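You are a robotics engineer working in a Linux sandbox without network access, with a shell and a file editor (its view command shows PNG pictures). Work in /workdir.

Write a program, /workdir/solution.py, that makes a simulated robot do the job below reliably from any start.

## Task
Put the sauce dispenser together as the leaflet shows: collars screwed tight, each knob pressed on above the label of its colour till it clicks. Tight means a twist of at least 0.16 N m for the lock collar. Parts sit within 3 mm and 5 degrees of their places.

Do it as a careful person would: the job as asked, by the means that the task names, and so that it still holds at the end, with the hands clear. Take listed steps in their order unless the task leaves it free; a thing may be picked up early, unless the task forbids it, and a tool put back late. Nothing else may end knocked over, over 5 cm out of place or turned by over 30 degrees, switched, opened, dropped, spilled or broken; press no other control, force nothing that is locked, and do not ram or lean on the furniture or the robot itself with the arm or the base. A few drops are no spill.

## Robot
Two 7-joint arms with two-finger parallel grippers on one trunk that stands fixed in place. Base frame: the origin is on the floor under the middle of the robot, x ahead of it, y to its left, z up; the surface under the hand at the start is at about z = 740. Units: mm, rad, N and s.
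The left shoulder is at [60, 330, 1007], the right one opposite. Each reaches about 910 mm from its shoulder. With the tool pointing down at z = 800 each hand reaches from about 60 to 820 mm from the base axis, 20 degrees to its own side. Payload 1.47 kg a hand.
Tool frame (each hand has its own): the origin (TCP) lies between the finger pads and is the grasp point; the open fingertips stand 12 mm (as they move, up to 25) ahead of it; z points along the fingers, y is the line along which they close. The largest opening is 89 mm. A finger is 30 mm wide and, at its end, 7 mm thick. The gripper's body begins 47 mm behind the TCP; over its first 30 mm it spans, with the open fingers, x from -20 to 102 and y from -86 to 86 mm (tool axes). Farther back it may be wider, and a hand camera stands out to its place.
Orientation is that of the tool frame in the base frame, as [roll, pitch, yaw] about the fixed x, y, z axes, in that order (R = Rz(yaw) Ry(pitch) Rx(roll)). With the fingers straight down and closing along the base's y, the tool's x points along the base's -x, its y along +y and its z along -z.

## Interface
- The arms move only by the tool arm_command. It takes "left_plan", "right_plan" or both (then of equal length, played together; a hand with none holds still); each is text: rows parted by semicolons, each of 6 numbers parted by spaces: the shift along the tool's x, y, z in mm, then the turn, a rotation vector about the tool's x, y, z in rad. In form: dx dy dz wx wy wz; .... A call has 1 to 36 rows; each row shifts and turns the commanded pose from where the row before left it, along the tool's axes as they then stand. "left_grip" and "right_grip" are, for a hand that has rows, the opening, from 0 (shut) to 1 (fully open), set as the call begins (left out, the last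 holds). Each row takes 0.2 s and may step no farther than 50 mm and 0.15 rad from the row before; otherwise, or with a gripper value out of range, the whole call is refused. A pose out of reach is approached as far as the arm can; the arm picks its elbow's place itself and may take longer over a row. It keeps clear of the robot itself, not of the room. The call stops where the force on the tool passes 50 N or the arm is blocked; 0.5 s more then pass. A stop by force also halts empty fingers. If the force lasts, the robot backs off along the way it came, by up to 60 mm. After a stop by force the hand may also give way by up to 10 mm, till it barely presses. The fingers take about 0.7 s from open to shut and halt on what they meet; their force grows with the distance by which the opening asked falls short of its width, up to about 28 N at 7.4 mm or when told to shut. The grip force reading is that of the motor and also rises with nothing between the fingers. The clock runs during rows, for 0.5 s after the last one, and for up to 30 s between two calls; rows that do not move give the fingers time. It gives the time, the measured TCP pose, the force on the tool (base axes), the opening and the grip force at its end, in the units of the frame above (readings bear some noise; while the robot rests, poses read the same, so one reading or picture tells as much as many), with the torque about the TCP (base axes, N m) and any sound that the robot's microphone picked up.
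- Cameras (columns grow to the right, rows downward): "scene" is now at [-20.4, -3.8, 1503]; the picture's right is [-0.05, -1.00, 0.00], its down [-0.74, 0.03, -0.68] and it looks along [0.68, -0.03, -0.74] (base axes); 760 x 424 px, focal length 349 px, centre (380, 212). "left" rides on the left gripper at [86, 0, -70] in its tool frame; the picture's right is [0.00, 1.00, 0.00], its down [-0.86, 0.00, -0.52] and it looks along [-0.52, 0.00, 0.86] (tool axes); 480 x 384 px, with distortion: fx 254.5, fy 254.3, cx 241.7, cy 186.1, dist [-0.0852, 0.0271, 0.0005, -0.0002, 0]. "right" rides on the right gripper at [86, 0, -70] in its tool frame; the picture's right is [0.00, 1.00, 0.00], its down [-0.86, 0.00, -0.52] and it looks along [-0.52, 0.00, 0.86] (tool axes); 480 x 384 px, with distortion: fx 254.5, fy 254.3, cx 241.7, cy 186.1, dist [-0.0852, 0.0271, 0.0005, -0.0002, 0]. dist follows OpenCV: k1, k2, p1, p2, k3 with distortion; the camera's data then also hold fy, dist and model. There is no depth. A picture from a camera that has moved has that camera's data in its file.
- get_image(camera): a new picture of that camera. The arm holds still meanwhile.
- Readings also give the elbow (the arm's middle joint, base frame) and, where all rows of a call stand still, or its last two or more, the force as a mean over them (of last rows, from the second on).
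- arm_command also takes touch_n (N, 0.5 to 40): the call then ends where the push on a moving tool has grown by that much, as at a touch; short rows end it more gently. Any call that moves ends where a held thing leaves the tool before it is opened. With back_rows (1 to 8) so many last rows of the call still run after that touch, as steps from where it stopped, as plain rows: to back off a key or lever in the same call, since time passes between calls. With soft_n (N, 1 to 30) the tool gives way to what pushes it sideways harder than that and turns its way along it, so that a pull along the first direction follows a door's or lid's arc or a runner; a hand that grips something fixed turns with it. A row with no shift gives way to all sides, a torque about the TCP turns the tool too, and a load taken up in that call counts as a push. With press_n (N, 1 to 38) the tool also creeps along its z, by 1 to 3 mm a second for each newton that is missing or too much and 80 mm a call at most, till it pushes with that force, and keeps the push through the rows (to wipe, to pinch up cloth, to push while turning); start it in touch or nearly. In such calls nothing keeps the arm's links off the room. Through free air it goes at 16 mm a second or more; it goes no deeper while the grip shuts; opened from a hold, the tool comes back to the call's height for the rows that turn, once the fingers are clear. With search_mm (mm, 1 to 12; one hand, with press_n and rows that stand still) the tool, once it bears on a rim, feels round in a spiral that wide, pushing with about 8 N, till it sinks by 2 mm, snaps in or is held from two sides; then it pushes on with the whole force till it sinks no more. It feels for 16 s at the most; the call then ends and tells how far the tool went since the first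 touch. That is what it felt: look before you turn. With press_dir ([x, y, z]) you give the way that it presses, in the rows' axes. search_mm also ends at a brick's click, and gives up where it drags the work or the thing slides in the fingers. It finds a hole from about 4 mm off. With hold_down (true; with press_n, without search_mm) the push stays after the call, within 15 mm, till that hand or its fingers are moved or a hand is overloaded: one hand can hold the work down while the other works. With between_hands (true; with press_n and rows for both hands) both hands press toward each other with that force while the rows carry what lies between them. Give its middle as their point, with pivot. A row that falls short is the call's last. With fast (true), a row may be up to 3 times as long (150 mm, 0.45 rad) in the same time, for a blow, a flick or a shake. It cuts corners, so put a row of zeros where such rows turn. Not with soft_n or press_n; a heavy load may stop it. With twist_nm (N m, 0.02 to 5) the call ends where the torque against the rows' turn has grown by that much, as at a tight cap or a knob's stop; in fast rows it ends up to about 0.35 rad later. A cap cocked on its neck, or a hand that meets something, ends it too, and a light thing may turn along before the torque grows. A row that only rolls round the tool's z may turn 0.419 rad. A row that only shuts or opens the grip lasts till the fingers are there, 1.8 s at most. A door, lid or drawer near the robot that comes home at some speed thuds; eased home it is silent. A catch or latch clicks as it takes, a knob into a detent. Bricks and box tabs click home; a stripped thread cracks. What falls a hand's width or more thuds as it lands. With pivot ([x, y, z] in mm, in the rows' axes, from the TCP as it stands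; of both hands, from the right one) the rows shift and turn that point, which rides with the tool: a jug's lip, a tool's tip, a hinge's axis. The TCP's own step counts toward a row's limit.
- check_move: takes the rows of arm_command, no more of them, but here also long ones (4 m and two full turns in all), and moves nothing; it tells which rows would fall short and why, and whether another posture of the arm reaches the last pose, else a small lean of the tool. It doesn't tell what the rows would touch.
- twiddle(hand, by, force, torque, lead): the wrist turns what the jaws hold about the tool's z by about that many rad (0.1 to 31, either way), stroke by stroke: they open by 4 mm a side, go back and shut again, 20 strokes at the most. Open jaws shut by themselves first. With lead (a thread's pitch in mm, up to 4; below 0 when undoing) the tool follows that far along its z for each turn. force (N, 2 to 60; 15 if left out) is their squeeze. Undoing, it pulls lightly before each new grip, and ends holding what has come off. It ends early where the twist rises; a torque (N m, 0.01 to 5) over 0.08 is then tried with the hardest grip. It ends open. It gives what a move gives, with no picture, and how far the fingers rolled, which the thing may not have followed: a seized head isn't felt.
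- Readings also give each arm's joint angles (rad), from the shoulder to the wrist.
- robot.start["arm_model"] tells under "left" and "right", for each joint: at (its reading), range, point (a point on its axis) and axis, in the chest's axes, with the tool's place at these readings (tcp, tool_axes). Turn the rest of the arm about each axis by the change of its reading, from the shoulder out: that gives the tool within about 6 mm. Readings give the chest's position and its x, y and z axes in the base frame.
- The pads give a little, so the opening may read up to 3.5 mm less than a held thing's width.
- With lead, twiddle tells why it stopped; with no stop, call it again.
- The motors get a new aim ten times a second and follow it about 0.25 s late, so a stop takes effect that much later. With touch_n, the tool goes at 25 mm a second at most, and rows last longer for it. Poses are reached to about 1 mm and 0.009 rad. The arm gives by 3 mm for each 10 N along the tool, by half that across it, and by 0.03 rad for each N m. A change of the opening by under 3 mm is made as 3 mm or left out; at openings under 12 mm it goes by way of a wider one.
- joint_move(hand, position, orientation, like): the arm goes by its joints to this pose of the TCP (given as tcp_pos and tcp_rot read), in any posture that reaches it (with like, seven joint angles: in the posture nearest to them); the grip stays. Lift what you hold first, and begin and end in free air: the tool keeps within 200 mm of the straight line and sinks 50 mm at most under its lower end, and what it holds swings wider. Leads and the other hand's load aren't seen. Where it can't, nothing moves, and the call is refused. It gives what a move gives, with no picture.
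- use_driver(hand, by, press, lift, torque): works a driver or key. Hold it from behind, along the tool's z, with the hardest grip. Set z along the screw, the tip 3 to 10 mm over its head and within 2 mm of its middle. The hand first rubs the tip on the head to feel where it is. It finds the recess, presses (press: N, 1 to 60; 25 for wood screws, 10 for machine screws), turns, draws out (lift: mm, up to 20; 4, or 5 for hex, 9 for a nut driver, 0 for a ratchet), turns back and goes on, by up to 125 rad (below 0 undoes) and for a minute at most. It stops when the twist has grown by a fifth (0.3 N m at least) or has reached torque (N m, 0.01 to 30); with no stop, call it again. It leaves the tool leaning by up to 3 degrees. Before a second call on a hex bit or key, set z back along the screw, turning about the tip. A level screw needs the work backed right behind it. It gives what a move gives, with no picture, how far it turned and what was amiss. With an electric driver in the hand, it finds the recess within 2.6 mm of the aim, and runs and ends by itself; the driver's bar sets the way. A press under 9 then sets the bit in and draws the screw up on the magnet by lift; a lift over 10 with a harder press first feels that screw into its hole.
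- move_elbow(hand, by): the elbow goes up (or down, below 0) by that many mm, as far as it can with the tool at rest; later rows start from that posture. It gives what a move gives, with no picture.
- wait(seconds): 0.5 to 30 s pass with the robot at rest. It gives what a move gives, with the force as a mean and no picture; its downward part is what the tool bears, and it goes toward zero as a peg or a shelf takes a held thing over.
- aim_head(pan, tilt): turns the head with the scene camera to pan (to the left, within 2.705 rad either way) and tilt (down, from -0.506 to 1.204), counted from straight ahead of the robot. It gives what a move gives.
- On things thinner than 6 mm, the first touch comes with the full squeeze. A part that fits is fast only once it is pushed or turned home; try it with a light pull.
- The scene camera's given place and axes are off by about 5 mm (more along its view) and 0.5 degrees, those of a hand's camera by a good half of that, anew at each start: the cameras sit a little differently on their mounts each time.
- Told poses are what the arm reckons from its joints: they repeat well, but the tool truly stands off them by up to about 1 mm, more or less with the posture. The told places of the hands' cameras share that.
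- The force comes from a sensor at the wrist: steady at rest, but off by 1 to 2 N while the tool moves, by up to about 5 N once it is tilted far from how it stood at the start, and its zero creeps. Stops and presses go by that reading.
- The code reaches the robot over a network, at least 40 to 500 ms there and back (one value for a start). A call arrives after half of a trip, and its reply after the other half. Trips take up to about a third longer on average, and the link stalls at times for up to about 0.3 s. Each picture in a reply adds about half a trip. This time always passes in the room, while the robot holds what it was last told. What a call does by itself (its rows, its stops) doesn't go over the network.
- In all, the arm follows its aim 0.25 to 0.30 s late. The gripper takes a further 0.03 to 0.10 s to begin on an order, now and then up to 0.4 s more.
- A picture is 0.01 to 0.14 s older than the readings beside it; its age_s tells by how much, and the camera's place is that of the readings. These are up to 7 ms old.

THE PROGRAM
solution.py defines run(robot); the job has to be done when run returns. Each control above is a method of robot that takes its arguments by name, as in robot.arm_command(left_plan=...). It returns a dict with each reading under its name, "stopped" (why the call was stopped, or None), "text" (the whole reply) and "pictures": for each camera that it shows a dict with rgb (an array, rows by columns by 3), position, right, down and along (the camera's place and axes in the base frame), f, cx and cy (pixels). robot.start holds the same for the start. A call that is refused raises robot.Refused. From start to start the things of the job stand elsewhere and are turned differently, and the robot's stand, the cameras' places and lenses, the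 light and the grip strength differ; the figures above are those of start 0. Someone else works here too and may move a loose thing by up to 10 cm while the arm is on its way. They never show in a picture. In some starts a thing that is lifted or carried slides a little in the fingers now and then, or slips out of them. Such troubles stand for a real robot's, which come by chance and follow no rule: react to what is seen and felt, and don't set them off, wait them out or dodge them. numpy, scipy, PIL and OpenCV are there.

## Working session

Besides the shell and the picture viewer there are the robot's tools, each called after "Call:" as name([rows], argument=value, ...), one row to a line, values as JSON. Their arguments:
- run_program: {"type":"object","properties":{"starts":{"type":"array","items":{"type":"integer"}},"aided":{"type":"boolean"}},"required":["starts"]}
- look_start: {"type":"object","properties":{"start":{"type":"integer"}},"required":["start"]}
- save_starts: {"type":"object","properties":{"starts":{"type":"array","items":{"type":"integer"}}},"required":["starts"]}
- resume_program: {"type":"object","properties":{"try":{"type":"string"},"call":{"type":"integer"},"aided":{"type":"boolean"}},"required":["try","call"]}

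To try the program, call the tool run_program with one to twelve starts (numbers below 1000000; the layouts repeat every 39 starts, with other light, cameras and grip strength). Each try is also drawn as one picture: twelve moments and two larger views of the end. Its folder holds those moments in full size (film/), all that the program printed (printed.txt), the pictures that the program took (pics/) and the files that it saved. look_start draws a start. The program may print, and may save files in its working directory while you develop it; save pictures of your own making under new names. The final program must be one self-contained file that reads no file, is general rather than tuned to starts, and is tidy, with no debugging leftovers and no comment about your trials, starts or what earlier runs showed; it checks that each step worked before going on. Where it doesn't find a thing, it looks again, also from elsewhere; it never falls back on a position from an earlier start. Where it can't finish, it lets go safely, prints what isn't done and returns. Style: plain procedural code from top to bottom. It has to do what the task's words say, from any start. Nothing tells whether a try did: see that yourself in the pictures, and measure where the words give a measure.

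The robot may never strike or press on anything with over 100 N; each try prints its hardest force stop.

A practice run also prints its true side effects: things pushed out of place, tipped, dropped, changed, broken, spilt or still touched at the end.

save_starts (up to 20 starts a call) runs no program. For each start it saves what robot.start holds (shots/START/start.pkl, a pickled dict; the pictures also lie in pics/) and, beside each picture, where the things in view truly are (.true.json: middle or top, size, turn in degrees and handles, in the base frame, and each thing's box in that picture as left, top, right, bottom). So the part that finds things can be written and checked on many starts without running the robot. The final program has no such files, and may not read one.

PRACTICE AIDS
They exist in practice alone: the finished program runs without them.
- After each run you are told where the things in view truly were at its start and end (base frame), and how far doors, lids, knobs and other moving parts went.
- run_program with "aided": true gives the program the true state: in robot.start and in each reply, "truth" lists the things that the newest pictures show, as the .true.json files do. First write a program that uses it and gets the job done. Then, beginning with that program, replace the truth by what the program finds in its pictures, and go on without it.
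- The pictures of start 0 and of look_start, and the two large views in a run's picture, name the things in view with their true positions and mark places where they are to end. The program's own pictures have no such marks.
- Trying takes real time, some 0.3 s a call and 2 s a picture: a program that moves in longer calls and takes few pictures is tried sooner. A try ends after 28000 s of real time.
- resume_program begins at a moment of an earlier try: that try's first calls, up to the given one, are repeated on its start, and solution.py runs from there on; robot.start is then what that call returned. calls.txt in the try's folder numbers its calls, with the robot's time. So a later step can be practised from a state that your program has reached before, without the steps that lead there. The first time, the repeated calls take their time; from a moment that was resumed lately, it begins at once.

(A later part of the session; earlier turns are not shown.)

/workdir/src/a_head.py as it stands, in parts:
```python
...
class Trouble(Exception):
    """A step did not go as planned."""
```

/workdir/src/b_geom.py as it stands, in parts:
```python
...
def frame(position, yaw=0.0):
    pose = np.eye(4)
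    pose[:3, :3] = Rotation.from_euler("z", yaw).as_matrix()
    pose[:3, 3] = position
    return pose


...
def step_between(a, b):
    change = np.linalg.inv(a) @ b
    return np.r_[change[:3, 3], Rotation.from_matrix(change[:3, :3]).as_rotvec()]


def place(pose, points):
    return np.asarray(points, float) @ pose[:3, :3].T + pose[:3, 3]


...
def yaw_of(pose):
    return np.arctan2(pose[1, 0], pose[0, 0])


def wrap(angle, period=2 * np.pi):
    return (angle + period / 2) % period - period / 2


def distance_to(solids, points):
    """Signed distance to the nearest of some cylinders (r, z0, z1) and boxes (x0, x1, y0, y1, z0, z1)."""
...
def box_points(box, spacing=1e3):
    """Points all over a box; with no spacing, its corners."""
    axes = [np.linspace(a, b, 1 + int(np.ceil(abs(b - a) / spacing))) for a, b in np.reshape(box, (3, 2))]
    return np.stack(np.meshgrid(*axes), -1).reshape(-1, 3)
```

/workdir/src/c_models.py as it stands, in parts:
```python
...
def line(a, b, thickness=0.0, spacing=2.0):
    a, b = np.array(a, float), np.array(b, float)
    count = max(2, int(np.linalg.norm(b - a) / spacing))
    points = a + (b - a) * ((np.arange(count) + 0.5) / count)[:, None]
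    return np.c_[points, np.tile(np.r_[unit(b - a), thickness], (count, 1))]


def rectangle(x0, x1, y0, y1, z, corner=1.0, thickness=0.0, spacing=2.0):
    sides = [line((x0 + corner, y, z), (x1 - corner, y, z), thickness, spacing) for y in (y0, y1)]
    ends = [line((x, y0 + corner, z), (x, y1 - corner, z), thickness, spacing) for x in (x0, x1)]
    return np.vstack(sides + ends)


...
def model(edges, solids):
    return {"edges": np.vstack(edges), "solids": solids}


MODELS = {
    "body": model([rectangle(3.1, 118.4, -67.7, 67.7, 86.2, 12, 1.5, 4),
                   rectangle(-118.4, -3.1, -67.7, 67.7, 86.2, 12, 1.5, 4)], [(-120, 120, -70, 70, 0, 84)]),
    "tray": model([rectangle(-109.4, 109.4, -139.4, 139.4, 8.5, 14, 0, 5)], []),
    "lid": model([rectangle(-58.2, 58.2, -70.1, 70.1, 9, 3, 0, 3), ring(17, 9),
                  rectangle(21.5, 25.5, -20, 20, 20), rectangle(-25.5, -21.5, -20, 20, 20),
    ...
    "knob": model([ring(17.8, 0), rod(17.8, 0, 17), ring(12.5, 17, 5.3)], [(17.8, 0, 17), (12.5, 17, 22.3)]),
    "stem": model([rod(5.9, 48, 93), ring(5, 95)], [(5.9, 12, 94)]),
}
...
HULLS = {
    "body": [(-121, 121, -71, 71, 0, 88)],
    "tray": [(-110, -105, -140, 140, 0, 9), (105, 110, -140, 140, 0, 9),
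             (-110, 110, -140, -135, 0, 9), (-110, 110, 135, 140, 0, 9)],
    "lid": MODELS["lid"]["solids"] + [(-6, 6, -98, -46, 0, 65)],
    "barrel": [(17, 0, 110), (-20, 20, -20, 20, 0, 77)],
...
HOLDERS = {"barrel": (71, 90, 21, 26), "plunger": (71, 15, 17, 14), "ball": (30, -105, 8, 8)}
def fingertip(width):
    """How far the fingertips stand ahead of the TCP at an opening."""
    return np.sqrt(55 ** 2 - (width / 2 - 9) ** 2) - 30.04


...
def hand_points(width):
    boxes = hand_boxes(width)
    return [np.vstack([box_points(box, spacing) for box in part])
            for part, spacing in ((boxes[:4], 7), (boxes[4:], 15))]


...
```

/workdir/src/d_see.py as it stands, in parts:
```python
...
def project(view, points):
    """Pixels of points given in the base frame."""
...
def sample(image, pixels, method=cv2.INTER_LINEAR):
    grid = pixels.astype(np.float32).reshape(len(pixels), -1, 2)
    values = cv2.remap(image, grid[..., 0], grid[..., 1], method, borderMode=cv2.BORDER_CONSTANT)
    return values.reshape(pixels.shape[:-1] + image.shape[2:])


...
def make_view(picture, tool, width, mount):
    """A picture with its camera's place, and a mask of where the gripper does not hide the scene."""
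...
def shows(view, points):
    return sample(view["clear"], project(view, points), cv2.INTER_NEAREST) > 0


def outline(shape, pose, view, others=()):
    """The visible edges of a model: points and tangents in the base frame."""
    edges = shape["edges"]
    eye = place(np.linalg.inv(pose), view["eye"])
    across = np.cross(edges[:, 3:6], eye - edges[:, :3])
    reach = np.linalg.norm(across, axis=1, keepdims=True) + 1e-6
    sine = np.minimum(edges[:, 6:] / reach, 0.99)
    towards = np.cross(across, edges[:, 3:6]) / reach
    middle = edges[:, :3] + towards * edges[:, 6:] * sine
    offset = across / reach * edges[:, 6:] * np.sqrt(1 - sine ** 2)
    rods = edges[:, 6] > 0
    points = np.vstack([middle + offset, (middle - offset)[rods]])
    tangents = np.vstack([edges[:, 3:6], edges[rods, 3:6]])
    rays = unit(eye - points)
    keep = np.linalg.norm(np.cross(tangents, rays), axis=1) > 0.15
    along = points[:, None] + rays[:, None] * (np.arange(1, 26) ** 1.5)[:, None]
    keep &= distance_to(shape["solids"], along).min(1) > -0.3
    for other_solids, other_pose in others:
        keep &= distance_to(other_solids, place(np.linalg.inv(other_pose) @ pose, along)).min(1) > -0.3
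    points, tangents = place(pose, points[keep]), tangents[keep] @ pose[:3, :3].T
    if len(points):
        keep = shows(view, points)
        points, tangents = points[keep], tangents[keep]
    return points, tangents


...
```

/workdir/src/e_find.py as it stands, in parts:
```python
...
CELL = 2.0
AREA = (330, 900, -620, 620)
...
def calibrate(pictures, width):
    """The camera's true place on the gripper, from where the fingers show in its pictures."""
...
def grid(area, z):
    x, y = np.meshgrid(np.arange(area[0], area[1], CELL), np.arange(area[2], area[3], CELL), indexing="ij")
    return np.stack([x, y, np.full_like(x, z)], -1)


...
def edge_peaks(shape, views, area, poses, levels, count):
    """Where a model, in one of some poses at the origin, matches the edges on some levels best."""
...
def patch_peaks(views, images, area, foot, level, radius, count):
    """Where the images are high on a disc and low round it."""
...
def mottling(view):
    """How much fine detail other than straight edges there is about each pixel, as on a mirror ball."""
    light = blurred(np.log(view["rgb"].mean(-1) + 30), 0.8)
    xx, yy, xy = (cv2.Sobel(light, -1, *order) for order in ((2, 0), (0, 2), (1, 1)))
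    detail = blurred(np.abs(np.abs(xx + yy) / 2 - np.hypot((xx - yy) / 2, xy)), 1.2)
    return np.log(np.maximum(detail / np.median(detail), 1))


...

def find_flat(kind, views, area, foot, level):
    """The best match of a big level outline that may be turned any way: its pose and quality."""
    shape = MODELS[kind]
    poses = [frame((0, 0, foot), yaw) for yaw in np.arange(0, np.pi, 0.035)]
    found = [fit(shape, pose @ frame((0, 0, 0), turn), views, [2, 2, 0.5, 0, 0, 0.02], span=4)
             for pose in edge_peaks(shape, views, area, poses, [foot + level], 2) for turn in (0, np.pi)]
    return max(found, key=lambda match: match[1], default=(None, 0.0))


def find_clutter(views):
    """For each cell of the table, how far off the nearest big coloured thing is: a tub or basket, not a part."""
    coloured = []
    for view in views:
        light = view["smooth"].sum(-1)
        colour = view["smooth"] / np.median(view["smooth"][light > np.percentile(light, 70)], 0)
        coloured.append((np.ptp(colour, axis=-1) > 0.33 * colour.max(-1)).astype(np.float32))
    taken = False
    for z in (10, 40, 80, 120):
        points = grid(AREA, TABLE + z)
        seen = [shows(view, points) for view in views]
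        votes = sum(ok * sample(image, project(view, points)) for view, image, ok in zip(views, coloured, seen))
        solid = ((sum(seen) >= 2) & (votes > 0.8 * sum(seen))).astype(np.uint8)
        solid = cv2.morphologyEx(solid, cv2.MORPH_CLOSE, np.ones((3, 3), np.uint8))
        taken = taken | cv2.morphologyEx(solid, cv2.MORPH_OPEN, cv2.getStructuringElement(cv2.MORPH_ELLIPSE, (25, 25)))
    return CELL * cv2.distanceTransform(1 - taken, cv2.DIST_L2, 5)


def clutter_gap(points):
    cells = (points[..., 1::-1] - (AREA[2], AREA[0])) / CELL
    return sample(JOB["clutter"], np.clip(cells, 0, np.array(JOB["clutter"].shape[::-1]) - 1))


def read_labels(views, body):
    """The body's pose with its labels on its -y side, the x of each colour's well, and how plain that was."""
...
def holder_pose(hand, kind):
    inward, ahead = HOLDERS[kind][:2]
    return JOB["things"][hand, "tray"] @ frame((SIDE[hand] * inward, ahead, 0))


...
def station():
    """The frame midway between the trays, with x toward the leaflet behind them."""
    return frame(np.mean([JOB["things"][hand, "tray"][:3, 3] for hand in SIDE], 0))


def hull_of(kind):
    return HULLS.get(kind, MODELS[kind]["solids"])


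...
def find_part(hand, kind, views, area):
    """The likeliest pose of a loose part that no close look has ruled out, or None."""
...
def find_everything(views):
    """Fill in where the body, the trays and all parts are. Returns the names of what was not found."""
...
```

View /tmp/m.png

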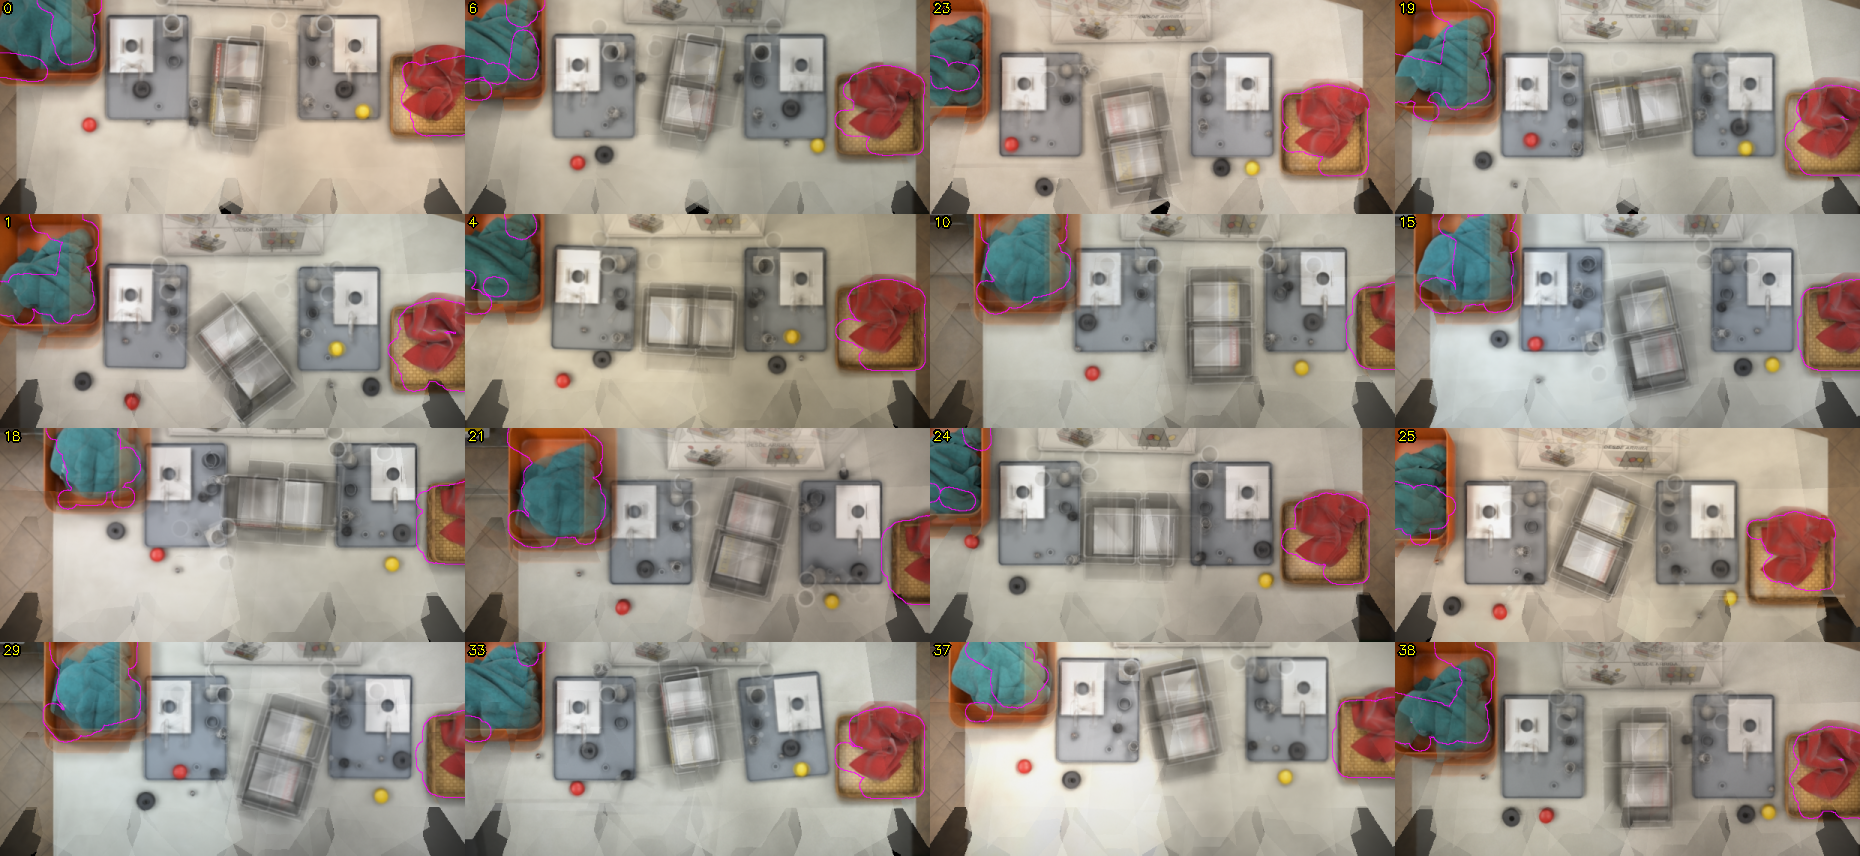

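```bash
cd /workdir && python3 - <<'E'
p='/workdir/src/e_find.py';s=open(p).read()
a=s.index('def find_clutter');b=s.index('def clutter_gap')
s=s[:a]+'''def find_clutter(views):
    """For each cell of the table, how far off the nearest big coloured thing is: a tub or basket, not a part."""
    coloured = [(np.ptp(view["smooth"], axis=-1) > 0.38 * view["smooth"].max(-1)).astype(np.float32) for view in views]
    disc = cv2.getStructuringElement(cv2.MORPH_ELLIPSE, (27, 27))
    taken = 0
    for z, least in ((10, 1), (40, 2), (80, 2), (120, 2)):
        points = grid(AREA, TABLE + z)
        seen = [shows(view, points) for view in views]
        votes = sum(ok * sample(image, project(view, points)) for view, image, ok in zip(views, coloured, seen))
        solid = ((sum(seen) >= least) & (votes > 0.8 * sum(seen))).astype(np.uint8)
        taken = taken | cv2.morphologyEx(cv2.morphologyEx(solid, cv2.MORPH_CLOSE, None), cv2.MORPH_OPEN, disc)
    return CELL * cv2.distanceTransform(1 - taken, cv2.DIST_L2, 5)


'''+s[b:]
a=s.index('def find_flat');b=s.index('def find_clutter')
s=s[:a]+'''def find_flat(kind, views, area, foot, level):
    """The best match of a big level outline that may be turned any way: its pose and quality."""
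    shape = MODELS[kind]
    poses = [frame((0, 0, foot), yaw) for yaw in np.arange(0, np.pi, 0.035)]
    found = [fit(shape, pose, views, [2, 2, 0.5, 0, 0, 0.02], span=4)
             for pose in edge_peaks(shape, views, area, poses, [foot + level], 2)]
    pose, quality = max(found, key=lambda match: match[1], default=(None, 0.0))
    if kind == "lid" and quality:
        ways = [pose, pose @ frame((0, 0, 0), np.pi)]
        pose = max(ways, key=lambda way: fit(MODELS["spout"], way, views, [0.5, 0.5, 0.5, 0, 0, 0], span=3)[1])
    return pose, quality


'''+s[b:]
s=s.replace('"lid" and quality','"lid" and pose is not None')
open(p,'w').write(s)
p='/workdir/src/c_models.py';s=open(p).read()
s=s.replace('''    "stem": model''','''    "spout": model([line((0, -52, 12), (0, -52, 48), 5.5), line((0, -62, 58.5), (0, -86, 58.5), 5.5),
                    line((0, -62, 58.5), (0, -86, 58.5), 3.4)], []),
    "stem": model''')
open(p,'w').write(s)
E
cat > src/f_move.py <<'E'


# ---------------------------------------------------------------- moving

POINTING_DOWN = np.diag([1.0, -1.0, -1.0, 1.0])
MOST_TWIST = 2.85
CLUTTER_TOP = TABLE + 150


def command(name, **arguments):
    JOB["reading"] = getattr(JOB["robot"], name)(**arguments)
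    return JOB["reading"]


def reading(hand, name):
    return JOB["reading"]["%s_%s" % (hand, name)]


def tool_of(hand):
    pose = frame(reading(hand, "tcp_pos"))
    pose[:3, :3] = Rotation.from_euler("xyz", reading(hand, "tcp_rot")).as_matrix()
    return pose


def tool_pose(position, heading, lean=0.0, roll=0.0):
    """Fingers down, the camera on the side of `heading`; a lean swings the fingers toward that side."""
    pose = frame(position)
    pose[:3, :3] = Rotation.from_euler("ZYX", [heading, -lean, roll]).as_matrix()
    return pose @ POINTING_DOWN


def camera_pose(position, heading, lean):
    """The tool pose that puts the hand's camera at a position."""
    return tool_pose(position, heading, lean) @ frame((-86, 0, 70))


def shoulder(hand):
    return np.array([60.0, 330.0 * SIDE[hand], 1007.0])


def bearing(hand, point):
    return np.arctan2(point[1] - shoulder(hand)[1], point[0] - shoulder(hand)[0])


def pose_numbers(hand, pose):
    """Position, heading, lean and roll; the heading lies within half a turn of the way the arm points."""
    heading, pitch, roll = Rotation.from_matrix((pose @ POINTING_DOWN)[:3, :3]).as_euler("ZYX")
    ahead = bearing(hand, pose[:3, 3])
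    return np.r_[pose[:3, 3], ahead + wrap(heading - ahead), -pitch, roll]


def twist_of(hand, pose):
    return pose_numbers(hand, pose)[3] - bearing(hand, pose[:3, 3])


def spare_reach(hand, pose):
    """How much farther the arm could stretch at a pose; below 0 it is out of reach."""
    to_wrist = place(pose, (0, 0, -247)) - shoulder(hand)
    along = to_wrist @ pose[:3, 2]
    return 640 - np.hypot(along, np.linalg.norm(to_wrist - along * pose[:3, 2]) - 76)


def raised(pose, by):
    return frame((0, 0, by)) @ pose


def at_height(pose, z):
    return raised(pose, z - pose[2, 3])


def row_count(hand, start, goal, pace):
    change = pose_numbers(hand, goal) - pose_numbers(hand, start)
    return int(np.ceil(1.35 * max(np.linalg.norm(change[:3]) / pace, np.abs(change[3:]).sum() / 0.14, 0.5)))


def rows_between(hand, start, goal, count):
    """Rows that ease from one pose to another."""
    first, last = pose_numbers(hand, start), pose_numbers(hand, goal)
    speeds = np.minimum(np.minimum(np.arange(count) + 0.6, count - 0.4 - np.arange(count)), max(0.2 * count, 0.6))
    poses = [start] + [tool_pose(n[:3], *n[3:]) for n in first + np.outer(speeds.cumsum() / speeds.sum(), last - first)]
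    return [step_between(a, b) for a, b in zip(poses, poses[1:])]


def plan_text(rows):
    return "; ".join(" ".join("%.4f" % value for value in row) for row in rows)


def play(hand, rows, opening=None, **options):
    """Run rows on one arm, in as many calls as they need. Returns why the arm was stopped, or None."""
    if opening is not None:
        options[hand + "_grip"] = float(np.clip(opening / 88.9, 0, 1))
    for first in range(0, len(rows), 36):
        stopped = command("arm_command", **{hand + "_plan": plan_text(rows[first:first + 36])}, **options)["stopped"]
        if stopped:
            return stopped
    return None


def move(hand, *poses, pace=46, opening=None):
    """Move through some poses in free air."""
    rows, start = [], tool_of(hand)
    for goal in poses:
        rows += rows_between(hand, start, goal, row_count(hand, start, goal, pace))
        start = goal
    stopped = play(hand, rows, opening)
    miss = step_between(tool_of(hand), poses[-1])
    if stopped or np.linalg.norm(miss[:3]) > 10 or np.linalg.norm(miss[3:]) > 0.06:
        raise Trouble("the %s arm did not get where it was sent: %s" % (hand, stopped or "out of reach"))


def feel_to(hand, goal, force, step=5.0):
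    """Go straight to a pose, stopping at a touch. Returns whether something was touched."""
    change = step_between(tool_of(hand), goal)
    count = int(np.ceil(max(np.linalg.norm(change[:3]) / step, 1)))
    return bool(play(hand, [change / count] * count, touch_n=force))


def align(hand, goal, point):
    """Bring a point that rides with the tool exactly to where it is when the tool is at `goal`."""
    move(hand, goal, pace=15)
    for _ in range(3):
        tool = tool_of(hand)
        miss = (place(goal, point) - place(tool, point)) * (1, 1, 0)
        if np.linalg.norm(miss) < 0.3:
            break
        play(hand, [np.r_[0.8 * miss @ tool[:3, :3], 0, 0, 0]])


def grip(hand, opening):
    play(hand, [np.zeros(6)] * 2, opening)
    return reading(hand, "width")


def look(hand):
    picture = JOB["robot"].get_image(camera=hand)["pictures"][hand]
    return make_view(picture, tool_of(hand), reading(hand, "width"), JOB["mount"][hand])


def obstacles(skip=()):
    """Everything on the table as pairs of solids and pose."""
    found = [(hull_of(key[1]), pose) for key, pose in JOB["things"].items() if key not in skip]
    found += [([(radius, 0, height)], holder_pose(hand, kind)) for hand in SIDE
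              for kind, (_, _, radius, height) in HOLDERS.items()]
    leaflet = [(165 + 32 * i, 400, -220, 220, 0, 88 * (i + 1)) for i in range(3)]
    return found + [(leaflet, station())]


def clearance(points, things):
    """How near some points come to the things or the clutter."""
    gap = np.hypot(clutter_gap(points), np.maximum(points[:, 2] - CLUTTER_TOP, 0)).min()
    for solids, pose in things:
        gap = min(gap, distance_to(solids, place(np.linalg.inv(pose), points)).min())
    return gap


def near_to(things, point, reach):
    return [(solids, pose) for solids, pose in things
            if distance_to(solids, place(np.linalg.inv(pose), [(point[0], point[1], pose[2, 3])]))[0] < reach]


def load_points(hand, opening):
    """Points all over the gripper and what it holds, in the tool frame."""
    points = hand_points(opening)
    if hand in JOB["held"]:
        kind, held = JOB["held"][hand]
        boxes = [s if len(s) == 6 else (-s[0], s[0], -s[0], s[0], s[1], s[2]) for s in hull_of(kind)]
        points += [place(held, box_points(box, 12)) for box in boxes]
    return np.vstack(points)


def route(hand, goal, opening):
    """Poses that lead up, across at the lowest safe height, and down to a goal."""
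    start = tool_of(hand)
    points = np.vstack([load_points(hand, width)[::2] for width in (reading(hand, "width"), opening)])
    things = obstacles(skip=[(hand, JOB["held"][hand][0])] if hand in JOB["held"] else [])
    first, last = pose_numbers(hand, start), pose_numbers(hand, goal)
    count = 2 + int(np.linalg.norm(last[:2] - first[:2]) / 20 + abs(last[3] - first[3]) / 0.25)
    z = min(first[2], last[2])
    for numbers in np.linspace(first, last, count):
        pose = tool_pose(numbers[:3], *numbers[3:])
        near = near_to(things, numbers, 220)
        while z < 1120 and clearance(place(at_height(pose, z), points), near) < 14:
            z += 6
    return [at_height(start, max(z, first[2])), at_height(goal, max(z, last[2])), goal]


def in_reach(hand, poses):
    rows, start = [], tool_of(hand)
    for goal in poses:
        rows += rows_between(hand, start, goal, 4)
        start = goal
    return "every row is in reach" in JOB["robot"].check_move(**{hand + "_plan": plan_text(rows)})["text"]


def travel(hand, goal, opening=None, pace=46):
    """Go to a pose over everything that is in the way, with the other arm out of the way."""
    other = "left" if hand == "right" else "right"
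    if tool_of(other)[1, 3] * SIDE[other] < 440 and goal[1, 3] * SIDE[hand] < 440:
        park(other)
    poses = route(hand, goal, reading(hand, "width") if opening is None else opening)
    stops = [pose for pose, before in zip(poses, [tool_of(hand)] + poses) if abs(pose - before).max() > 0.02]
    move(hand, *(stops or [goal]), pace=pace, opening=opening)


def park(hand):
    travel(hand, tool_pose((400, 470 * SIDE[hand], 980), 0.0, 0.2))
E
cat > src/g_task.py <<'E'


# ---------------------------------------------------------------- looking round

# Where the left hand's camera goes to see the table: x, y, heading and lean. The right one mirrors it.
SURVEY = ((540, 390, 0, 0.45), (740, 390, 0, 0.45), (640, 400, 1.4, 0.15),
          (760, 130, 0, 0.4), (620, 85, -1.4, 0.1), (570, 130, 0, 0.45))
EASY_JOINTS = [0.3, -0.6, -0.4, 2.3, -0.3, 0.8, 0.0]


def survey_pose(hand, x, y, heading, lean):
    return camera_pose((x, y * SIDE[hand], 1070), heading * SIDE[hand], lean)


def first_survey():
    """Both hands look over the table; the same pictures calibrate their cameras."""
    for hand in SIDE:
        pose = survey_pose(hand, *SURVEY[0])
        command("joint_move", hand=hand, position=pose[:3, 3].tolist(), like=EASY_JOINTS,
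                orientation=Rotation.from_matrix(pose[:3, :3]).as_euler("xyz").tolist())
    shots = {hand: [] for hand in SIDE}
    for stop in SURVEY:
        ends = {hand: (hand, tool_of(hand), survey_pose(hand, *stop)) for hand in SIDE}
        count = max(row_count(*ends[hand], 46) for hand in SIDE)
        command("arm_command", left_grip=1.0, right_grip=1.0,
                **{hand + "_plan": plan_text(rows_between(*ends[hand], count)) for hand in SIDE})
        for hand in SIDE:
            shots[hand].append((JOB["robot"].get_image(camera=hand)["pictures"][hand], tool_of(hand)))
    views = {}
    for hand in SIDE:
        width = reading(hand, "width")
        JOB["mount"][hand], quality = calibrate([picture for picture, _ in shots[hand]], width)
        if quality < 0.6:
            raise Trouble("the %s camera could not be calibrated" % hand)
        views[hand] = [make_view(picture, tool, width, JOB["mount"][hand]) for picture, tool in shots[hand]]
    return views


def survey(hand):
    views = []
    for stop in SURVEY[::-1]:
        travel(hand, survey_pose(hand, *stop), opening=89)
        views.append(look(hand))
    return views


def look_down_from(hand, point, heights, leans=(0.4, 0.54, 0.2, 0.0), opening=89):
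    """A view with the camera straight over a point, from the first pose that is clear and in reach."""
    things, points = near_to(obstacles(), point, 260), load_points(hand, opening)
    for z in heights:
        for lean in leans:
            for turn in (0, 0.6, -0.6, 1.2, -1.2):
                pose = camera_pose((point[0], point[1], z), bearing(hand, point) + turn, lean)
                if spare_reach(hand, pose) > 0 and clearance(place(pose, points), things) > 15:
                    travel(hand, pose, opening=opening)
                    return look(hand)
    return None


def find_labels(views):
    """Read which well is whose, with a look at each long side if the views at hand do not show it."""
    body = JOB["things"]["", "body"]
    pose, wells, plain = read_labels(views, body)
    for side in sorted((-1, 1), key=lambda side: place(body, (0, side, 0))[0]):
        for out in (200, 170, 140):
            if plain < 0.25:
                point = place(body, (0, side * out, 0))
                view = look_down_from("left" if point[1] > 0 else "right", point, [1040], leans=[0.54])
                views = views + [view] * (view is not None)
                pose, wells, plain = read_labels(views, body)
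    if plain < 0.12:
        raise Trouble("the labels could not be read")
    JOB["things"]["", "body"] = pose
    JOB["well"] = {hand: wells[JOB["colour"][hand]] for hand in SIDE}


def well_pose(hand, body=None):
    return (JOB["things"]["", "body"] if body is None else body) @ frame((JOB["well"][hand], 0, 0))


def measure_body(hand):
    """Look at the empty dispenser from over a hand's well and take its pose as that hand sees it."""
    for _ in range(2):
        view = look_down_from(hand, well_pose(hand)[:3, 3], [1030, 1060])
        if view is None:
            break
        pose, quality = fit(MODELS["body"], JOB["things"]["", "body"], [view], [4, 4, 0.7, 0, 0, 0.03], span=12)
        if quality < 0.45:
            pose, quality = find_flat("body", [view], (400, 860, -300, 300), TABLE, 88)
            if quality < 0.3:
                break
            pose = pose @ frame((0, 0, 0), np.pi * (pose[:3, 0] @ JOB["things"]["", "body"][:3, 0] < 0))
        moved = np.linalg.norm((pose - JOB["things"]["", "body"])[:2, 3])
        JOB["things"]["", "body"] = pose
        if moved < 30:
            return view
    raise Trouble("the dispenser is not to be seen")


# ---------------------------------------------------------------- the body

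def out_of_reach(body):
    """By how much the wells and spouts lie too far from the arms that serve them."""
    return max(np.linalg.norm((place(well_pose(hand, body), spot) - shoulder(hand))[:2]) - limit
               for hand in SIDE for spot, limit in (((0, 0, 0), 662), ((0, -58, 0), 690)))


def plan_slide():
    """The shortest clear slide of the dispenser that brings both wells within reach."""
    body = JOB["things"]["", "body"]
    edge = place(body, rectangle(-121, 121, -71, 71, 5, 0, 0, 6)[:, :3])
    things = near_to(obstacles(skip=[("", "body")]), body[:3, 3], 400)
    parts = [(hull_of(key[1]), pose) for key, pose in JOB["things"].items() if key[1] in STEPS]
    needed = min(clearance(edge, things) - 1.5, 8)
    shifts = [np.array([x, y, 0]) for x in range(0, -241, -6) for y in range(-120, 121, 6)]
    shifts = sorted((s for s in shifts if out_of_reach(frame(s) @ body) < -3), key=np.linalg.norm)
    best, best_cost = None, np.inf
    for shift in shifts:
        if np.linalg.norm(shift) > best_cost:
            break
        cost = np.linalg.norm(shift) + 2 * max(30 - clearance(edge + shift, parts), 0)
        if cost < best_cost and clearance(np.vstack([edge + shift * f for f in np.linspace(0, 1, 16)]), things) > needed:
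            best, best_cost = shift, cost
    return best


def slide_body():
    """Take the dispenser by the wall between its wells and draw it nearer."""
    shift = plan_slide()
    if shift is None:
        raise Trouble("there is no room to bring the dispenser within reach")
    hand = min(SIDE, key=lambda h: np.linalg.norm(JOB["things"]["", "body"][:3, 3] - shoulder(h)))
    view = look_down_from(hand, JOB["things"]["", "body"][:3, 3], [1030, 1060])
    body, quality = fit(MODELS["body"], JOB["things"]["", "body"], [view], [2, 2, 0.7, 0, 0, 0.02], span=8)
    if quality < 0.45:
        return
    holds = [body @ tool_pose((0, y, 84), heading, lean) for lean in (0, 0.2, 0.4) for y in (0, -25, 25, -45, 45)
             for heading in (np.pi / 2, -np.pi / 2)]
    for hold in holds:
        if spare_reach(hand, raised(hold, 45)) > 0 and abs(twist_of(hand, hold)) < 2.2:
            travel(hand, raised(hold, 45), opening=34)
            if feel_to(hand, hold, 6) or not 3 < grip(hand, 0) < 16:
                grip(hand, 34)
            else:
                count = int(np.linalg.norm(shift) / 8) + 1
                play(hand, [np.r_[shift @ tool_of(hand)[:3, :3] / count, 0, 0, 0]] * count)
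                JOB["things"]["", "body"] = frame((tool_of(hand) - hold)[:3, 3] * (1, 1, 0)) @ body
                grip(hand, 34)
            move(hand, raised(tool_of(hand), 45))
            return


def bring_body_within_reach():
    for _ in range(4):
        if out_of_reach(JOB["things"]["", "body"]) < 6:
            return
        slide_body()
        measure_body(min(SIDE, key=lambda h: np.linalg.norm(well_pose(h)[:3, 3] - shoulder(h))))
    raise Trouble("the dispenser could not be brought within reach")


# ---------------------------------------------------------------- picking up

def grasp_options(hand, kind):
    """Ways to grip a standing part, cheapest first, as cost, tool pose and opening."""
    part, pose = PARTS[kind], JOB["things"][hand, kind]
    spot, headings = (0, 0), bearing(hand, pose[:3, 3]) + np.arange(-15, 16) * 0.18
    if kind == "lid":
        spot, headings = (0, -58.5), yaw_of(pose) + np.array([0.5, -0.5]) * np.pi
    offsets = {"lid": [0], "ball": (0, 5, -5, 9, -9), "collar": (0, 6, -6), "knob": (0, 6, -6)}.get(kind, (0, 5, -5))
    options = []
    for lean in (0, 0.2, -0.2, 0.38, -0.38, 0.55):
        for heading in headings:
            turned = tool_pose((0, 0, 0), heading, lean)
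            twist = abs(wrap(heading - bearing(hand, pose[:3, 3])))
            for rank, tips in enumerate(part["tips"]):
                for offset in offsets:
                    tool = (frame(place(pose, spot + (tips + 8,))) @ turned
                            @ frame((-offset, 0, 8 - fingertip(part["width"]))))
                    cost = 40 * abs(lean) + 3 * rank + abs(offset) + 1.5 * twist + 10 * max(twist - 2.2, 0)
                    if twist < MOST_TWIST and spare_reach(hand, raised(tool, 70)) > 0:
                        options += [(cost, tool, part["width"] + 17), (cost + 5, tool, part["width"] + 9)]
    return sorted(options, key=lambda option: option[0])


def tightness(gap):
    """The cost of passing something at a distance."""
    return 0.5 * max(10 - gap, 0) ** 2 + 25 * max(2 - gap, 0) if gap > 0 else np.inf


def plan_grasp(hand, kind):
    """The tool pose and opening that grip a part with the most room."""
    pose, width = JOB["things"][hand, kind], PARTS[kind]["width"]
    things = near_to(obstacles(skip=[(hand, kind)]), pose[:3, 3], 200)
    things = [(solids, at) for solids, at in things if kind != "ball" or np.linalg.norm((at - pose)[:2, 3]) > 4]
    own = [(MODELS[kind]["solids"] or HULLS[kind], pose)]
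    shut, opened = np.vstack(hand_points(width)), {}
    ranked = []
    for cost, tool, opening in grasp_options(hand, kind):
        if len(ranked) >= 6 and cost > ranked[5][0]:
            break
        if opening not in opened:
            opened[opening] = np.vstack([shut, *hand_points(opening)])
        points = place(tool, opened[opening])
        if points[:, 2].min() < pose[2, 3] + 1 or distance_to(own[0][0], place(np.linalg.inv(pose), points)).min() < -1.5:
            continue
        if kind == "lid":
            cost += 100 * (abs(twist_of(hand, well_pose(hand) @ np.linalg.inv(pose) @ tool)) > MOST_TWIST)
        cost += tightness(clearance(points, things))
        if cost < np.inf:
            ranked = sorted(ranked + [(cost, tool, opening)], key=lambda option: option[0])
    for _, tool, opening in ranked[:6]:
        if in_reach(hand, route(hand, raised(tool, 70), opening) + [tool]):
            return tool, opening
    raise Trouble("there is no room to grip the %s" % kind)


def measure_loose(hand, kind, view):
    """A close look at a standing part where it is thought to be: its pose, or None if it is not there."""
    pose = JOB["things"][hand, kind]
    if kind == "ball":
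        area = (pose[0, 3] - 40, pose[0, 3] + 40, pose[1, 3] - 40, pose[1, 3] + 40)
        found = [(at, merit) for at, merit in patch_peaks([view], [mottling(view)], area, pose[2, 3], 8, 8, 4)
                 if np.linalg.norm((at - pose)[:2, 3]) < 8]
        return found[0][0] if found and found[0][1] > 0.7 else None
    turn = {"lid": 0.02, "barrel": 0.08}.get(kind, 0)
    pose, quality = fit(MODELS[kind], pose, [view], [2, 2, 0.4, 0, 0, turn], span=10)
    return pose if quality > 0.33 else None


def pick_up(hand, kind):
    part = PARTS[kind]
    tool, opening = plan_grasp(hand, kind)
    before = JOB["things"][hand, kind]
    above = max(part["height"] - part["tips"][0] + 20, 40)
    travel(hand, raised(tool, above), opening=opening)
    pose = measure_loose(hand, kind, look(hand))
    if pose is None:
        JOB["ruled out"].setdefault((hand, kind), []).append(JOB["things"].pop((hand, kind))[:2, 3])
        raise Trouble("the %s is not where it was" % kind)
    JOB["things"][hand, kind] = pose
    tool = pose @ np.linalg.inv(before) @ tool if kind == "lid" else frame((pose - before)[:3, 3]) @ tool
    move(hand, raised(tool, above - 12), pace=20)
    feel_to(hand, tool, 5)
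    if tool_of(hand)[2, 3] > tool[2, 3] + 3:
        move(hand, raised(tool_of(hand), above))
        del JOB["things"][hand, kind]
        raise Trouble("the fingers met something on the way to the %s" % kind)
    tool = tool_of(hand)
    if abs(grip(hand, 0) - part["width"]) > 3.5:
        grip(hand, opening)
        move(hand, raised(tool, above))
        del JOB["things"][hand, kind]
        raise Trouble("the jaws did not close on the %s" % kind)
    held = np.linalg.inv(tool) @ pose
    if kind == "lid":
        side = np.sign(held[0, 1])
        held = np.linalg.inv(tool) @ frame(pose[:3, 3], pose_numbers(hand, tool)[3] - side * np.pi / 2)
    held[1, 3] = 0
    JOB["held"][hand] = (kind, held)
    del JOB["things"][hand, kind]
    move(hand, raised(tool, 35), pace=15)


# ---------------------------------------------------------------- putting in

def still_held(hand):
    kind = JOB["held"][hand][0]
    if abs(reading(hand, "width") - PARTS[kind]["width"]) > 4:
        del JOB["held"][hand]
        raise Trouble("the %s slipped out of the fingers" % kind)


def measure_held(hand, view):
    """Update how the part lies in the fingers. They leave it free to slide and to swing in their own plane."""
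    kind, held = JOB["held"][hand]
    if kind != "ball":
        pivot = view["tool"] @ frame((0, 0, 15))
        spread = [2, 0.2, 1.5, 0.004, 0.05, {"lid": 0.01, "barrel": 0.05}.get(kind, 0)]
        pose, quality = fit(MODELS[kind], view["tool"] @ held, [view], spread, span=16, pivot=pivot)
        if quality > 0.25:
            JOB["held"][hand] = (kind, np.linalg.inv(view["tool"]) @ pose)


def target_of(hand, kind):
    """What a part goes into: its key among the things, the model to match, and how it may be off."""
    if kind == "lid":
        return ("", "body"), MODELS["body"], [1, 1, 0.5, 0, 0, 0.006]
    if kind == "barrel":
        return (hand, "lid"), MODELS["lid"], [1, 1, 0.5, 0.004, 0.004, 0.01]
    if kind in ("collar", "knob"):
        return (hand, "plunger"), MODELS["stem"], [0.4, 0.4, 0.7, 0.015, 0.015, 0]
    return (hand, "barrel"), MODELS["barrel"], [1, 1, 0.5, 0.003, 0.003, 0.03]


def measure_target(hand, kind, views):
    """Measure what a part goes into, with the hand's load and the parts round it hiding some of it."""
    key, shape, spread = target_of(hand, kind)
    others = [(MODELS[k]["solids"], pose) for (h, k), pose in JOB["things"].items()
              if (h, k) in JOB["done"] and (h, k) != key and k in ("lid", "collar")]
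    if hand in JOB["held"]:
        views[-1]["load"] = (hull_of(kind), views[-1]["tool"] @ JOB["held"][hand][1])
    pose, quality = fit(shape, JOB["things"][key], views, spread, span=6, others=others)
    if quality < 0.25:
        raise Trouble("the place for the %s is not to be seen" % kind)
    JOB["things"][key] = pose


def entry_pose(hand, kind):
    """Where a part's foot is as it begins to go in."""
    target = JOB["things"][target_of(hand, kind)[0]]
    if kind == "lid":
        target = well_pose(hand)
    top = {"lid": 88, "barrel": 9, "collar": 95, "knob": 95}.get(kind, 110)
    return frame(place(target, (0, 0, top)), yaw_of(target))


def plan_insertion(hand, kind):
    """How to turn a part about the upright so that the hand has the most room while putting it in."""
    part, held, entry = PARTS[kind], JOB["held"][hand][1], entry_pose(hand, kind)
    things = near_to(obstacles(skip=[(hand, "plunger"), (hand, "barrel"), (hand, "collar")]), entry[:3, 3], 200)
    points = np.vstack(hand_points(part["width"] + 12))
    count = {"lid": 1, "barrel": 4}.get(kind, 24)
    ranked = []
    for turn in np.arange(count) * 2 * np.pi / count:
        tool = entry @ frame((0, 0, 0), turn) @ np.linalg.inv(held)
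        lowest = raised(tool, max(part["seat"] - part["entry"], -1e3 if kind not in ("ball", "spring") else -18))
        twist = abs(twist_of(hand, tool))
        cost = min(tightness(clearance(place(lowest, points), things)), 100) * (kind != "lid") + 3 * twist
        ranked.append((cost + 500 * (twist > MOST_TWIST) + 20 * max(-spare_reach(hand, raised(tool, 40)), 0), turn))
    return frame((0, 0, 0), min(ranked)[1])


def foot_height(hand):
    return (tool_of(hand) @ JOB["held"][hand][1])[2, 3]


def insert(hand, kind, overhead):
    """Carry a part to its well, line it up by eye and lower it till it is in. The fingers keep holding it."""
    part, turn = PARTS[kind], plan_insertion(hand, kind)

    def tool_at(height, nudge=(0, 0)):
        return frame((*nudge, height)) @ entry_pose(hand, kind) @ turn @ np.linalg.inv(JOB["held"][hand][1])

    travel(hand, tool_at(35 if kind in ("collar", "knob") else 22), pace=36)
    still_held(hand)
    view = look(hand)
    measure_held(hand, view)
    measure_target(hand, kind, [overhead, view])
    depth = {"ball": -1.5, "spring": part["tips"][0] - 4}.get(kind, part["entry"] - part["seat"] + 4)
    if kind == "collar":
        depth -= 6
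    circle = [np.array([np.cos(a), np.sin(a)]) for a in np.arange(6) * np.pi / 3]
    for nudge in [(0, 0), (0, 0)] + circle + [2 * c for c in circle]:
        align(hand, tool_at(5 + 11 * (kind == "barrel"), nudge), JOB["held"][hand][1][:3, 3])
        top = entry_pose(hand, kind)[2, 3]
        touched = feel_to(hand, raised(tool_of(hand), top - depth - foot_height(hand)), 4)
        still_held(hand)
        if top - foot_height(hand) > depth - (9 if kind in ("barrel", "plunger", "collar") else 6.5) or not touched:
            return
        move(hand, raised(tool_of(hand), top + 6 - foot_height(hand)), pace=10)
        measure_held(hand, look(hand))
    raise Trouble("the %s does not go in" % kind)


def let_go(hand, rise):
    kind, held = JOB["held"].pop(hand)
    pose = tool_of(hand) @ held
    JOB["things"][hand, kind] = frame((pose[0, 3], pose[1, 3], TABLE + PARTS[kind]["seat"]), yaw_of(pose))
    grip(hand, PARTS[kind]["width"] + 10)
    move(hand, raised(tool_of(hand), rise), pace=25)


def screw_collar(hand):
    """Turn the collar down the barrel's thread, stroke by stroke, till it is tight."""
    axis = place(JOB["things"][hand, "barrel"], (0, 0, 110))
    opening, pitch, turned = 52, 3.0, 0.0
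    for _ in range(8):
        z = axis[2] - 6 - min(turned, 12.5) * pitch / (2 * np.pi) + 2.5 + fingertip(PARTS["collar"]["width"])
        start = tool_pose((axis[0], axis[1], z), bearing(hand, axis) + 2.3)
        align(hand, start, (0, 0, 0))
        if abs(grip(hand, 0) - PARTS["collar"]["width"]) > 4:
            raise Trouble("the jaws did not close on the collar")
        steps = []
        while sum(steps) < 4.5:
            steps.append(0.3 if turned + sum(steps) < 9.5 else 0.125)
        before = pose_numbers(hand, tool_of(hand))[3]
        stopped = play(hand, [(0, 0, step * pitch / (2 * np.pi), 0, 0, step) for step in steps], twist_nm=0.1)
        turned += before - pose_numbers(hand, tool_of(hand))[3]
        tight = False
        if stopped:
            for _ in range(10):
                play(hand, [(0, 0, 0, 0, 0, 0.05), np.zeros(6)])
                tight = reading(hand, "torque")[2] > 0.24
                if tight:
                    break
        grip(hand, opening)
        if tight:
            # The barrel has turned along until its flange met the rails: set it midway between them again.
            grip(hand, 0)
            play(hand, [(0, 0, 0, 0, 0, -0.02)] * 4)
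            grip(hand, opening)
            return
    raise Trouble("the collar does not come tight")


def press_knob(hand):
    """Press on the knob's top with the shut fingertips till it clicks."""
    top = place(JOB["things"][hand, "plunger"], (0, 0, 95)) + (0, 0, 15)
    heading = pose_numbers(hand, tool_of(hand))[3]
    grip(hand, 0)
    move(hand, tool_pose(top + (0, 0, fingertip(0) + 6), heading), pace=15)
    feel_to(hand, raised(tool_of(hand), -12), 3, step=2.5)
    play(hand, [np.zeros(6)] * 10, press_n=28)
    clicked = "snap" in str(JOB["reading"].get("heard"))
    move(hand, raised(tool_of(hand), 30), pace=15)
    if not clicked:
        raise Trouble("the knob did not click")


def look_into_well(hand):
    view = look_down_from(hand, entry_pose(hand, "lid")[:3, 3], range(1000, 1100, 15))
    if view is None:
        raise Trouble("the %s well is out of reach" % hand)
    return view


def install(hand, kind):
    if (hand, kind) not in JOB["things"]:
        pose = find_part(hand, kind, survey(hand), AREA)
        if pose is None:
            raise Trouble("the %s is not to be found" % kind)
        JOB["things"][hand, kind] = pose
    if kind == "lid":
        JOB["overhead"][hand] = measure_body(hand)
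    pick_up(hand, kind)
    insert(hand, kind, JOB["overhead"][hand])
    let_go(hand, {"collar": 0, "knob": 35, "lid": 50, "plunger": 50}.get(kind, 35))
    if kind == "collar":
        screw_collar(hand)
        move(hand, raised(tool_of(hand), 80))
    if kind == "knob":
        press_knob(hand)
    JOB["done"].append((hand, kind))
    JOB["overhead"][hand] = look_into_well(hand)
    if kind != "knob":
        measure_target(hand, STEPS[STEPS.index(kind) + 1], [JOB["overhead"][hand]])


def assemble():
    views = first_survey()
    missing = find_everything(views)
    if missing:
        raise Trouble("%s is not to be found" % missing[0])
    find_labels(views["left"] + views["right"])
    bring_body_within_reach()
    hands = list(SIDE)
    for kind in STEPS:
        for hand in hands:
            for attempt in range(3):
                try:
                    install(hand, kind)
                    break
                except Trouble as trouble:
                    print("%s %s: %s" % (hand, kind, trouble))
                    if attempt == 2 or hand in JOB["held"] or JOB["things"].get((hand, kind), np.eye(4))[2, 3] > 750:
                        raise
        hands.reverse()


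def run(robot):
    JOB.clear()
    JOB.update({"robot": robot, "reading": robot.start, "mount": {}, "things": {}, "ruled out": {}, "held": {},
                "done": [], "overhead": {}})
    try:
        assemble()
    except (Trouble, robot.Refused) as trouble:
        print("Not finished:", trouble)
        return
    for hand in SIDE:
        park(hand)
E
python3 - <<'E'
p='/workdir/src/d_see.py';s=open(p).read()
s=s.replace("for other_solids, other_pose in others:","for other_solids, other_pose in list(others) + ([view[\"load\"]] if \"load\" in view else []):")
open(p,'w').write(s)
E
cat > tools/devtail.py <<'E'


# ======== development logging (not part of the final program)
import pickle as _pk, traceback as _tb, time as _tm
_LOG=[];_LINES=[];_TRUTH=[None]
_KIND={'sauce dispenser':'body','spout lid':'lid','pump barrel':'barrel','valve ball':'ball','pump spring':'spring','pump plunger':'plunger','lock collar':'collar','red pump knob':'knob','yellow pump knob':'knob'}
def _say(*a):
    _LINES.append('%6.1f #%d '%(JOB['reading']['t'],_N[0])+' '.join(str(x) for x in a))
_N=[0]
def _r(v,n=1): return np.round(np.asarray(v,float),n).tolist()
class _Robot:
    def __init__(s,r): s.r=r;s.start=r.start;s.Refused=r.Refused
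    def __getattr__(s,name):
        def f(**kw):
            out=getattr(s.r,name)(**kw);_N[0]+=1
            e={'n':_N[0],'call':name,'args':kw,'reply':{k:v for k,v in out.items() if k not in('pictures','text')}}
            if name=='get_image':
                h=kw['camera'];e['pic']={k:v for k,v in out['pictures'][h].items() if k!='rgb'};e['tool']=tool_of(h);e['width']=reading(h,'width');e['hand']=h;e['stage']=list(_STAGE)
                e['held']=JOB['held'].get(h);e['things']=dict(JOB['things']);_TRUTH[0]=out.get('truth')
            if name=='check_move' and 'every row' not in out['text']: _say('CHECK',out['text'][:200])
            if out.get('stopped') and 'as much as was asked' not in out['stopped']: _say('STOP',out['stopped'][:160])
            if out.get('heard'): _say('HEARD',out['heard'])
            _LOG.append(e);return out
        return f
_STAGE=[]
def _err(kind,pose):
    best=None
    for t in _TRUTH[0] or []:
        if _KIND.get(t['name'])==kind:
            y=np.radians(t.get('yaw',0));c=np.array(t['centre'],float)
            mine=place(pose,{'lid':(0,-14,32.5),'body':(0,0,44)}.get(kind,(0,0,PARTS.get(kind,{}).get('height',0)/2)))
            d=mine-c
            if best is None or np.linalg.norm(d)<best[0]: best=(np.linalg.norm(d),'err %s yaw %.1f tilt mine %.1f true %s'%(_r(d),np.degrees(wrap(yaw_of(pose)-y,np.pi/2 if kind=='barrel' else 2*np.pi)) if kind in('lid','body','barrel') else 0,np.degrees(np.arccos(np.clip(pose[2,2],-1,1))),t.get('tilt')))
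    return best[1] if best else 'no truth'
def _wrap(name,after=None):
    f=globals()[name]
    def g(*a,**k):
        _STAGE.append((name,)+tuple(x for x in a if isinstance(x,str)))
        try: out=f(*a,**k)
        except Trouble as t:
            if not hasattr(t,'said'): t.said=1;_say('TROUBLE in',_STAGE[-1],t)
            raise
        finally: _STAGE.pop()
        if after: after(out,*a)
        return out
    globals()[name]=g
_fit0=fit
def fit(shape,start,views,spread,**k):
    pose,q=_fit0(shape,start,views,spread,**k)
    if _STAGE and _STAGE[-1][0].startswith(('measure','verify')):
        name=[n for n,m in MODELS.items() if m is shape];name=name[0] if name else '?'
        _say('  fit',_STAGE[-1][0],name,'q %.2f'%q,'moved',_r((pose-start)[:3,3]),_err({'stem':'plunger'}.get(name,name),pose))
    return pose,q
def _h(h): return 'F %s T %s w %s'%(_r(reading(h,'wrist_force')),_r(reading(h,'torque'),2),reading(h,'width'))
_wrap('plan_grasp',lambda o,h,k:_say('GRASP',h,k,_r(pose_numbers(h,o[0]),2),'twist %.2f open %.0f'%(twist_of(h,o[0]),o[1])))
_wrap('feel_to',lambda o,h,g,f:_say('  feel',h,'touched' if o else 'free','left %.1f'%(tool_of(h)[2,3]-g[2,3]),'foot %.1f'%foot_height(h) if h in JOB['held'] else 'z %.1f'%tool_of(h)[2,3],_h(h),'j7 %.2f tw %.2f'%(reading(h,'joint angles')[6],twist_of(h,tool_of(h)))))
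_wrap('plan_slide',lambda o:_say('SLIDE',o))
_wrap('measure_loose',lambda o,h,k,v:k=='ball' and _say('  ball',o is not None and _err('ball',o)))
_wrap('install',lambda o,h,k:_say('DONE',h,k))
for _n in ('measure_held','measure_target','measure_body','pick_up','insert','screw_collar','press_knob','look_into_well','survey','find_labels','slide_body','let_go')+tuple(n for n in list(globals()) if n.startswith('verify')): _wrap(_n)
_run0=run
def run(robot):
    t0=_tm.time()
    try: _run0(_Robot(robot))
    except Exception: print(_tb.format_exc()[-900:])
    finally:
        open('log.txt','w').write('\n'.join(_LINES));_pk.dump({'log':_LOG,'mount':JOB['mount']},open('log.pkl','wb'))
        print('done %d of 14, %d calls, sim %.0f s, real %.0f s'%(len(JOB['done']),_N[0],JOB['reading']['t'],_tm.time()-t0))
E
cat > tools/build.sh <<'E'
#!/bin/sh
cd /workdir; cat src/*.py > solution.py
[ "$1" = final ] || cat tools/devtail.py $2 >> solution.py
python3 -m py_compile solution.py && wc -l solution.py
E
chmod +x tools/build.sh; tools/build.sh; python3 -m pyflakes solution.py 2>/dev/null | head; python3 tools/det.py | cut -c1-150
```

```text
1371 solution.py
0 cal 0.88 0.89 [] n=17 red red_x -60 plain 0.69 t 12.4 [right barrel d1.1 dz0 a-7]
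6 cal 0.89 0.87 [] n=17 red red_x -60 plain 0.52 t 11.1 
23 cal 0.89 0.91 [] n=17 red red_x -60 plain 0.75 t 11.9 
19 cal 0.91 0.89 [] n=17 red red_x -60 plain 0.52 t 11.3 
1 cal 0.89 0.90 [] n=17 red red_x -60 plain 0.60 t 12.3 
4 cal 0.91 0.91 [] n=17 red red_x -60 plain 0.00 t 11.0 [ body d2.0 dz0 a-180]
10 cal 0.90 0.91 [] n=17 red red_x -60 plain 0.68 t 11.6 [left ball d0.6 dz4 a103]
15 cal 0.91 0.90 [] n=17 red red_x -60 plain 0.79 t 11.0 
18 cal 0.89 0.90 [] n=17 red red_x -60 plain 0.52 t 12.3 [right barrel d0.4 dz0 a-3]
21 cal 0.90 0.90 [] n=17 red red_x -60 plain 0.66 t 13.2 [right barrel d0.3 dz0 a5]
24 cal 0.91 0.89 [] n=17 red red_x -60 plain 0.00 t 10.7 [ body d1.8 dz0 a180]
25 cal 0.89 0.90 [] n=17 red red_x -60 plain 0.50 t 11.2 
29 cal 0.91 0.87 [] n=17 red red_x -60 plain 0.70 t 11.4 
33 cal 0.90 0.89 [] n=17 red red_x -60 plain 0.61 t 9.7 [left barrel d1.0 dz0 a-3][right ball d2.8 dz2 a22]
37 cal 0.89 0.87 [] n=17 red red_x -60 plain 0.57 t 11.4 
38 cal 0.89 0.91 [] n=17 red red_x -60 plain 0.56 t 10.5 
```

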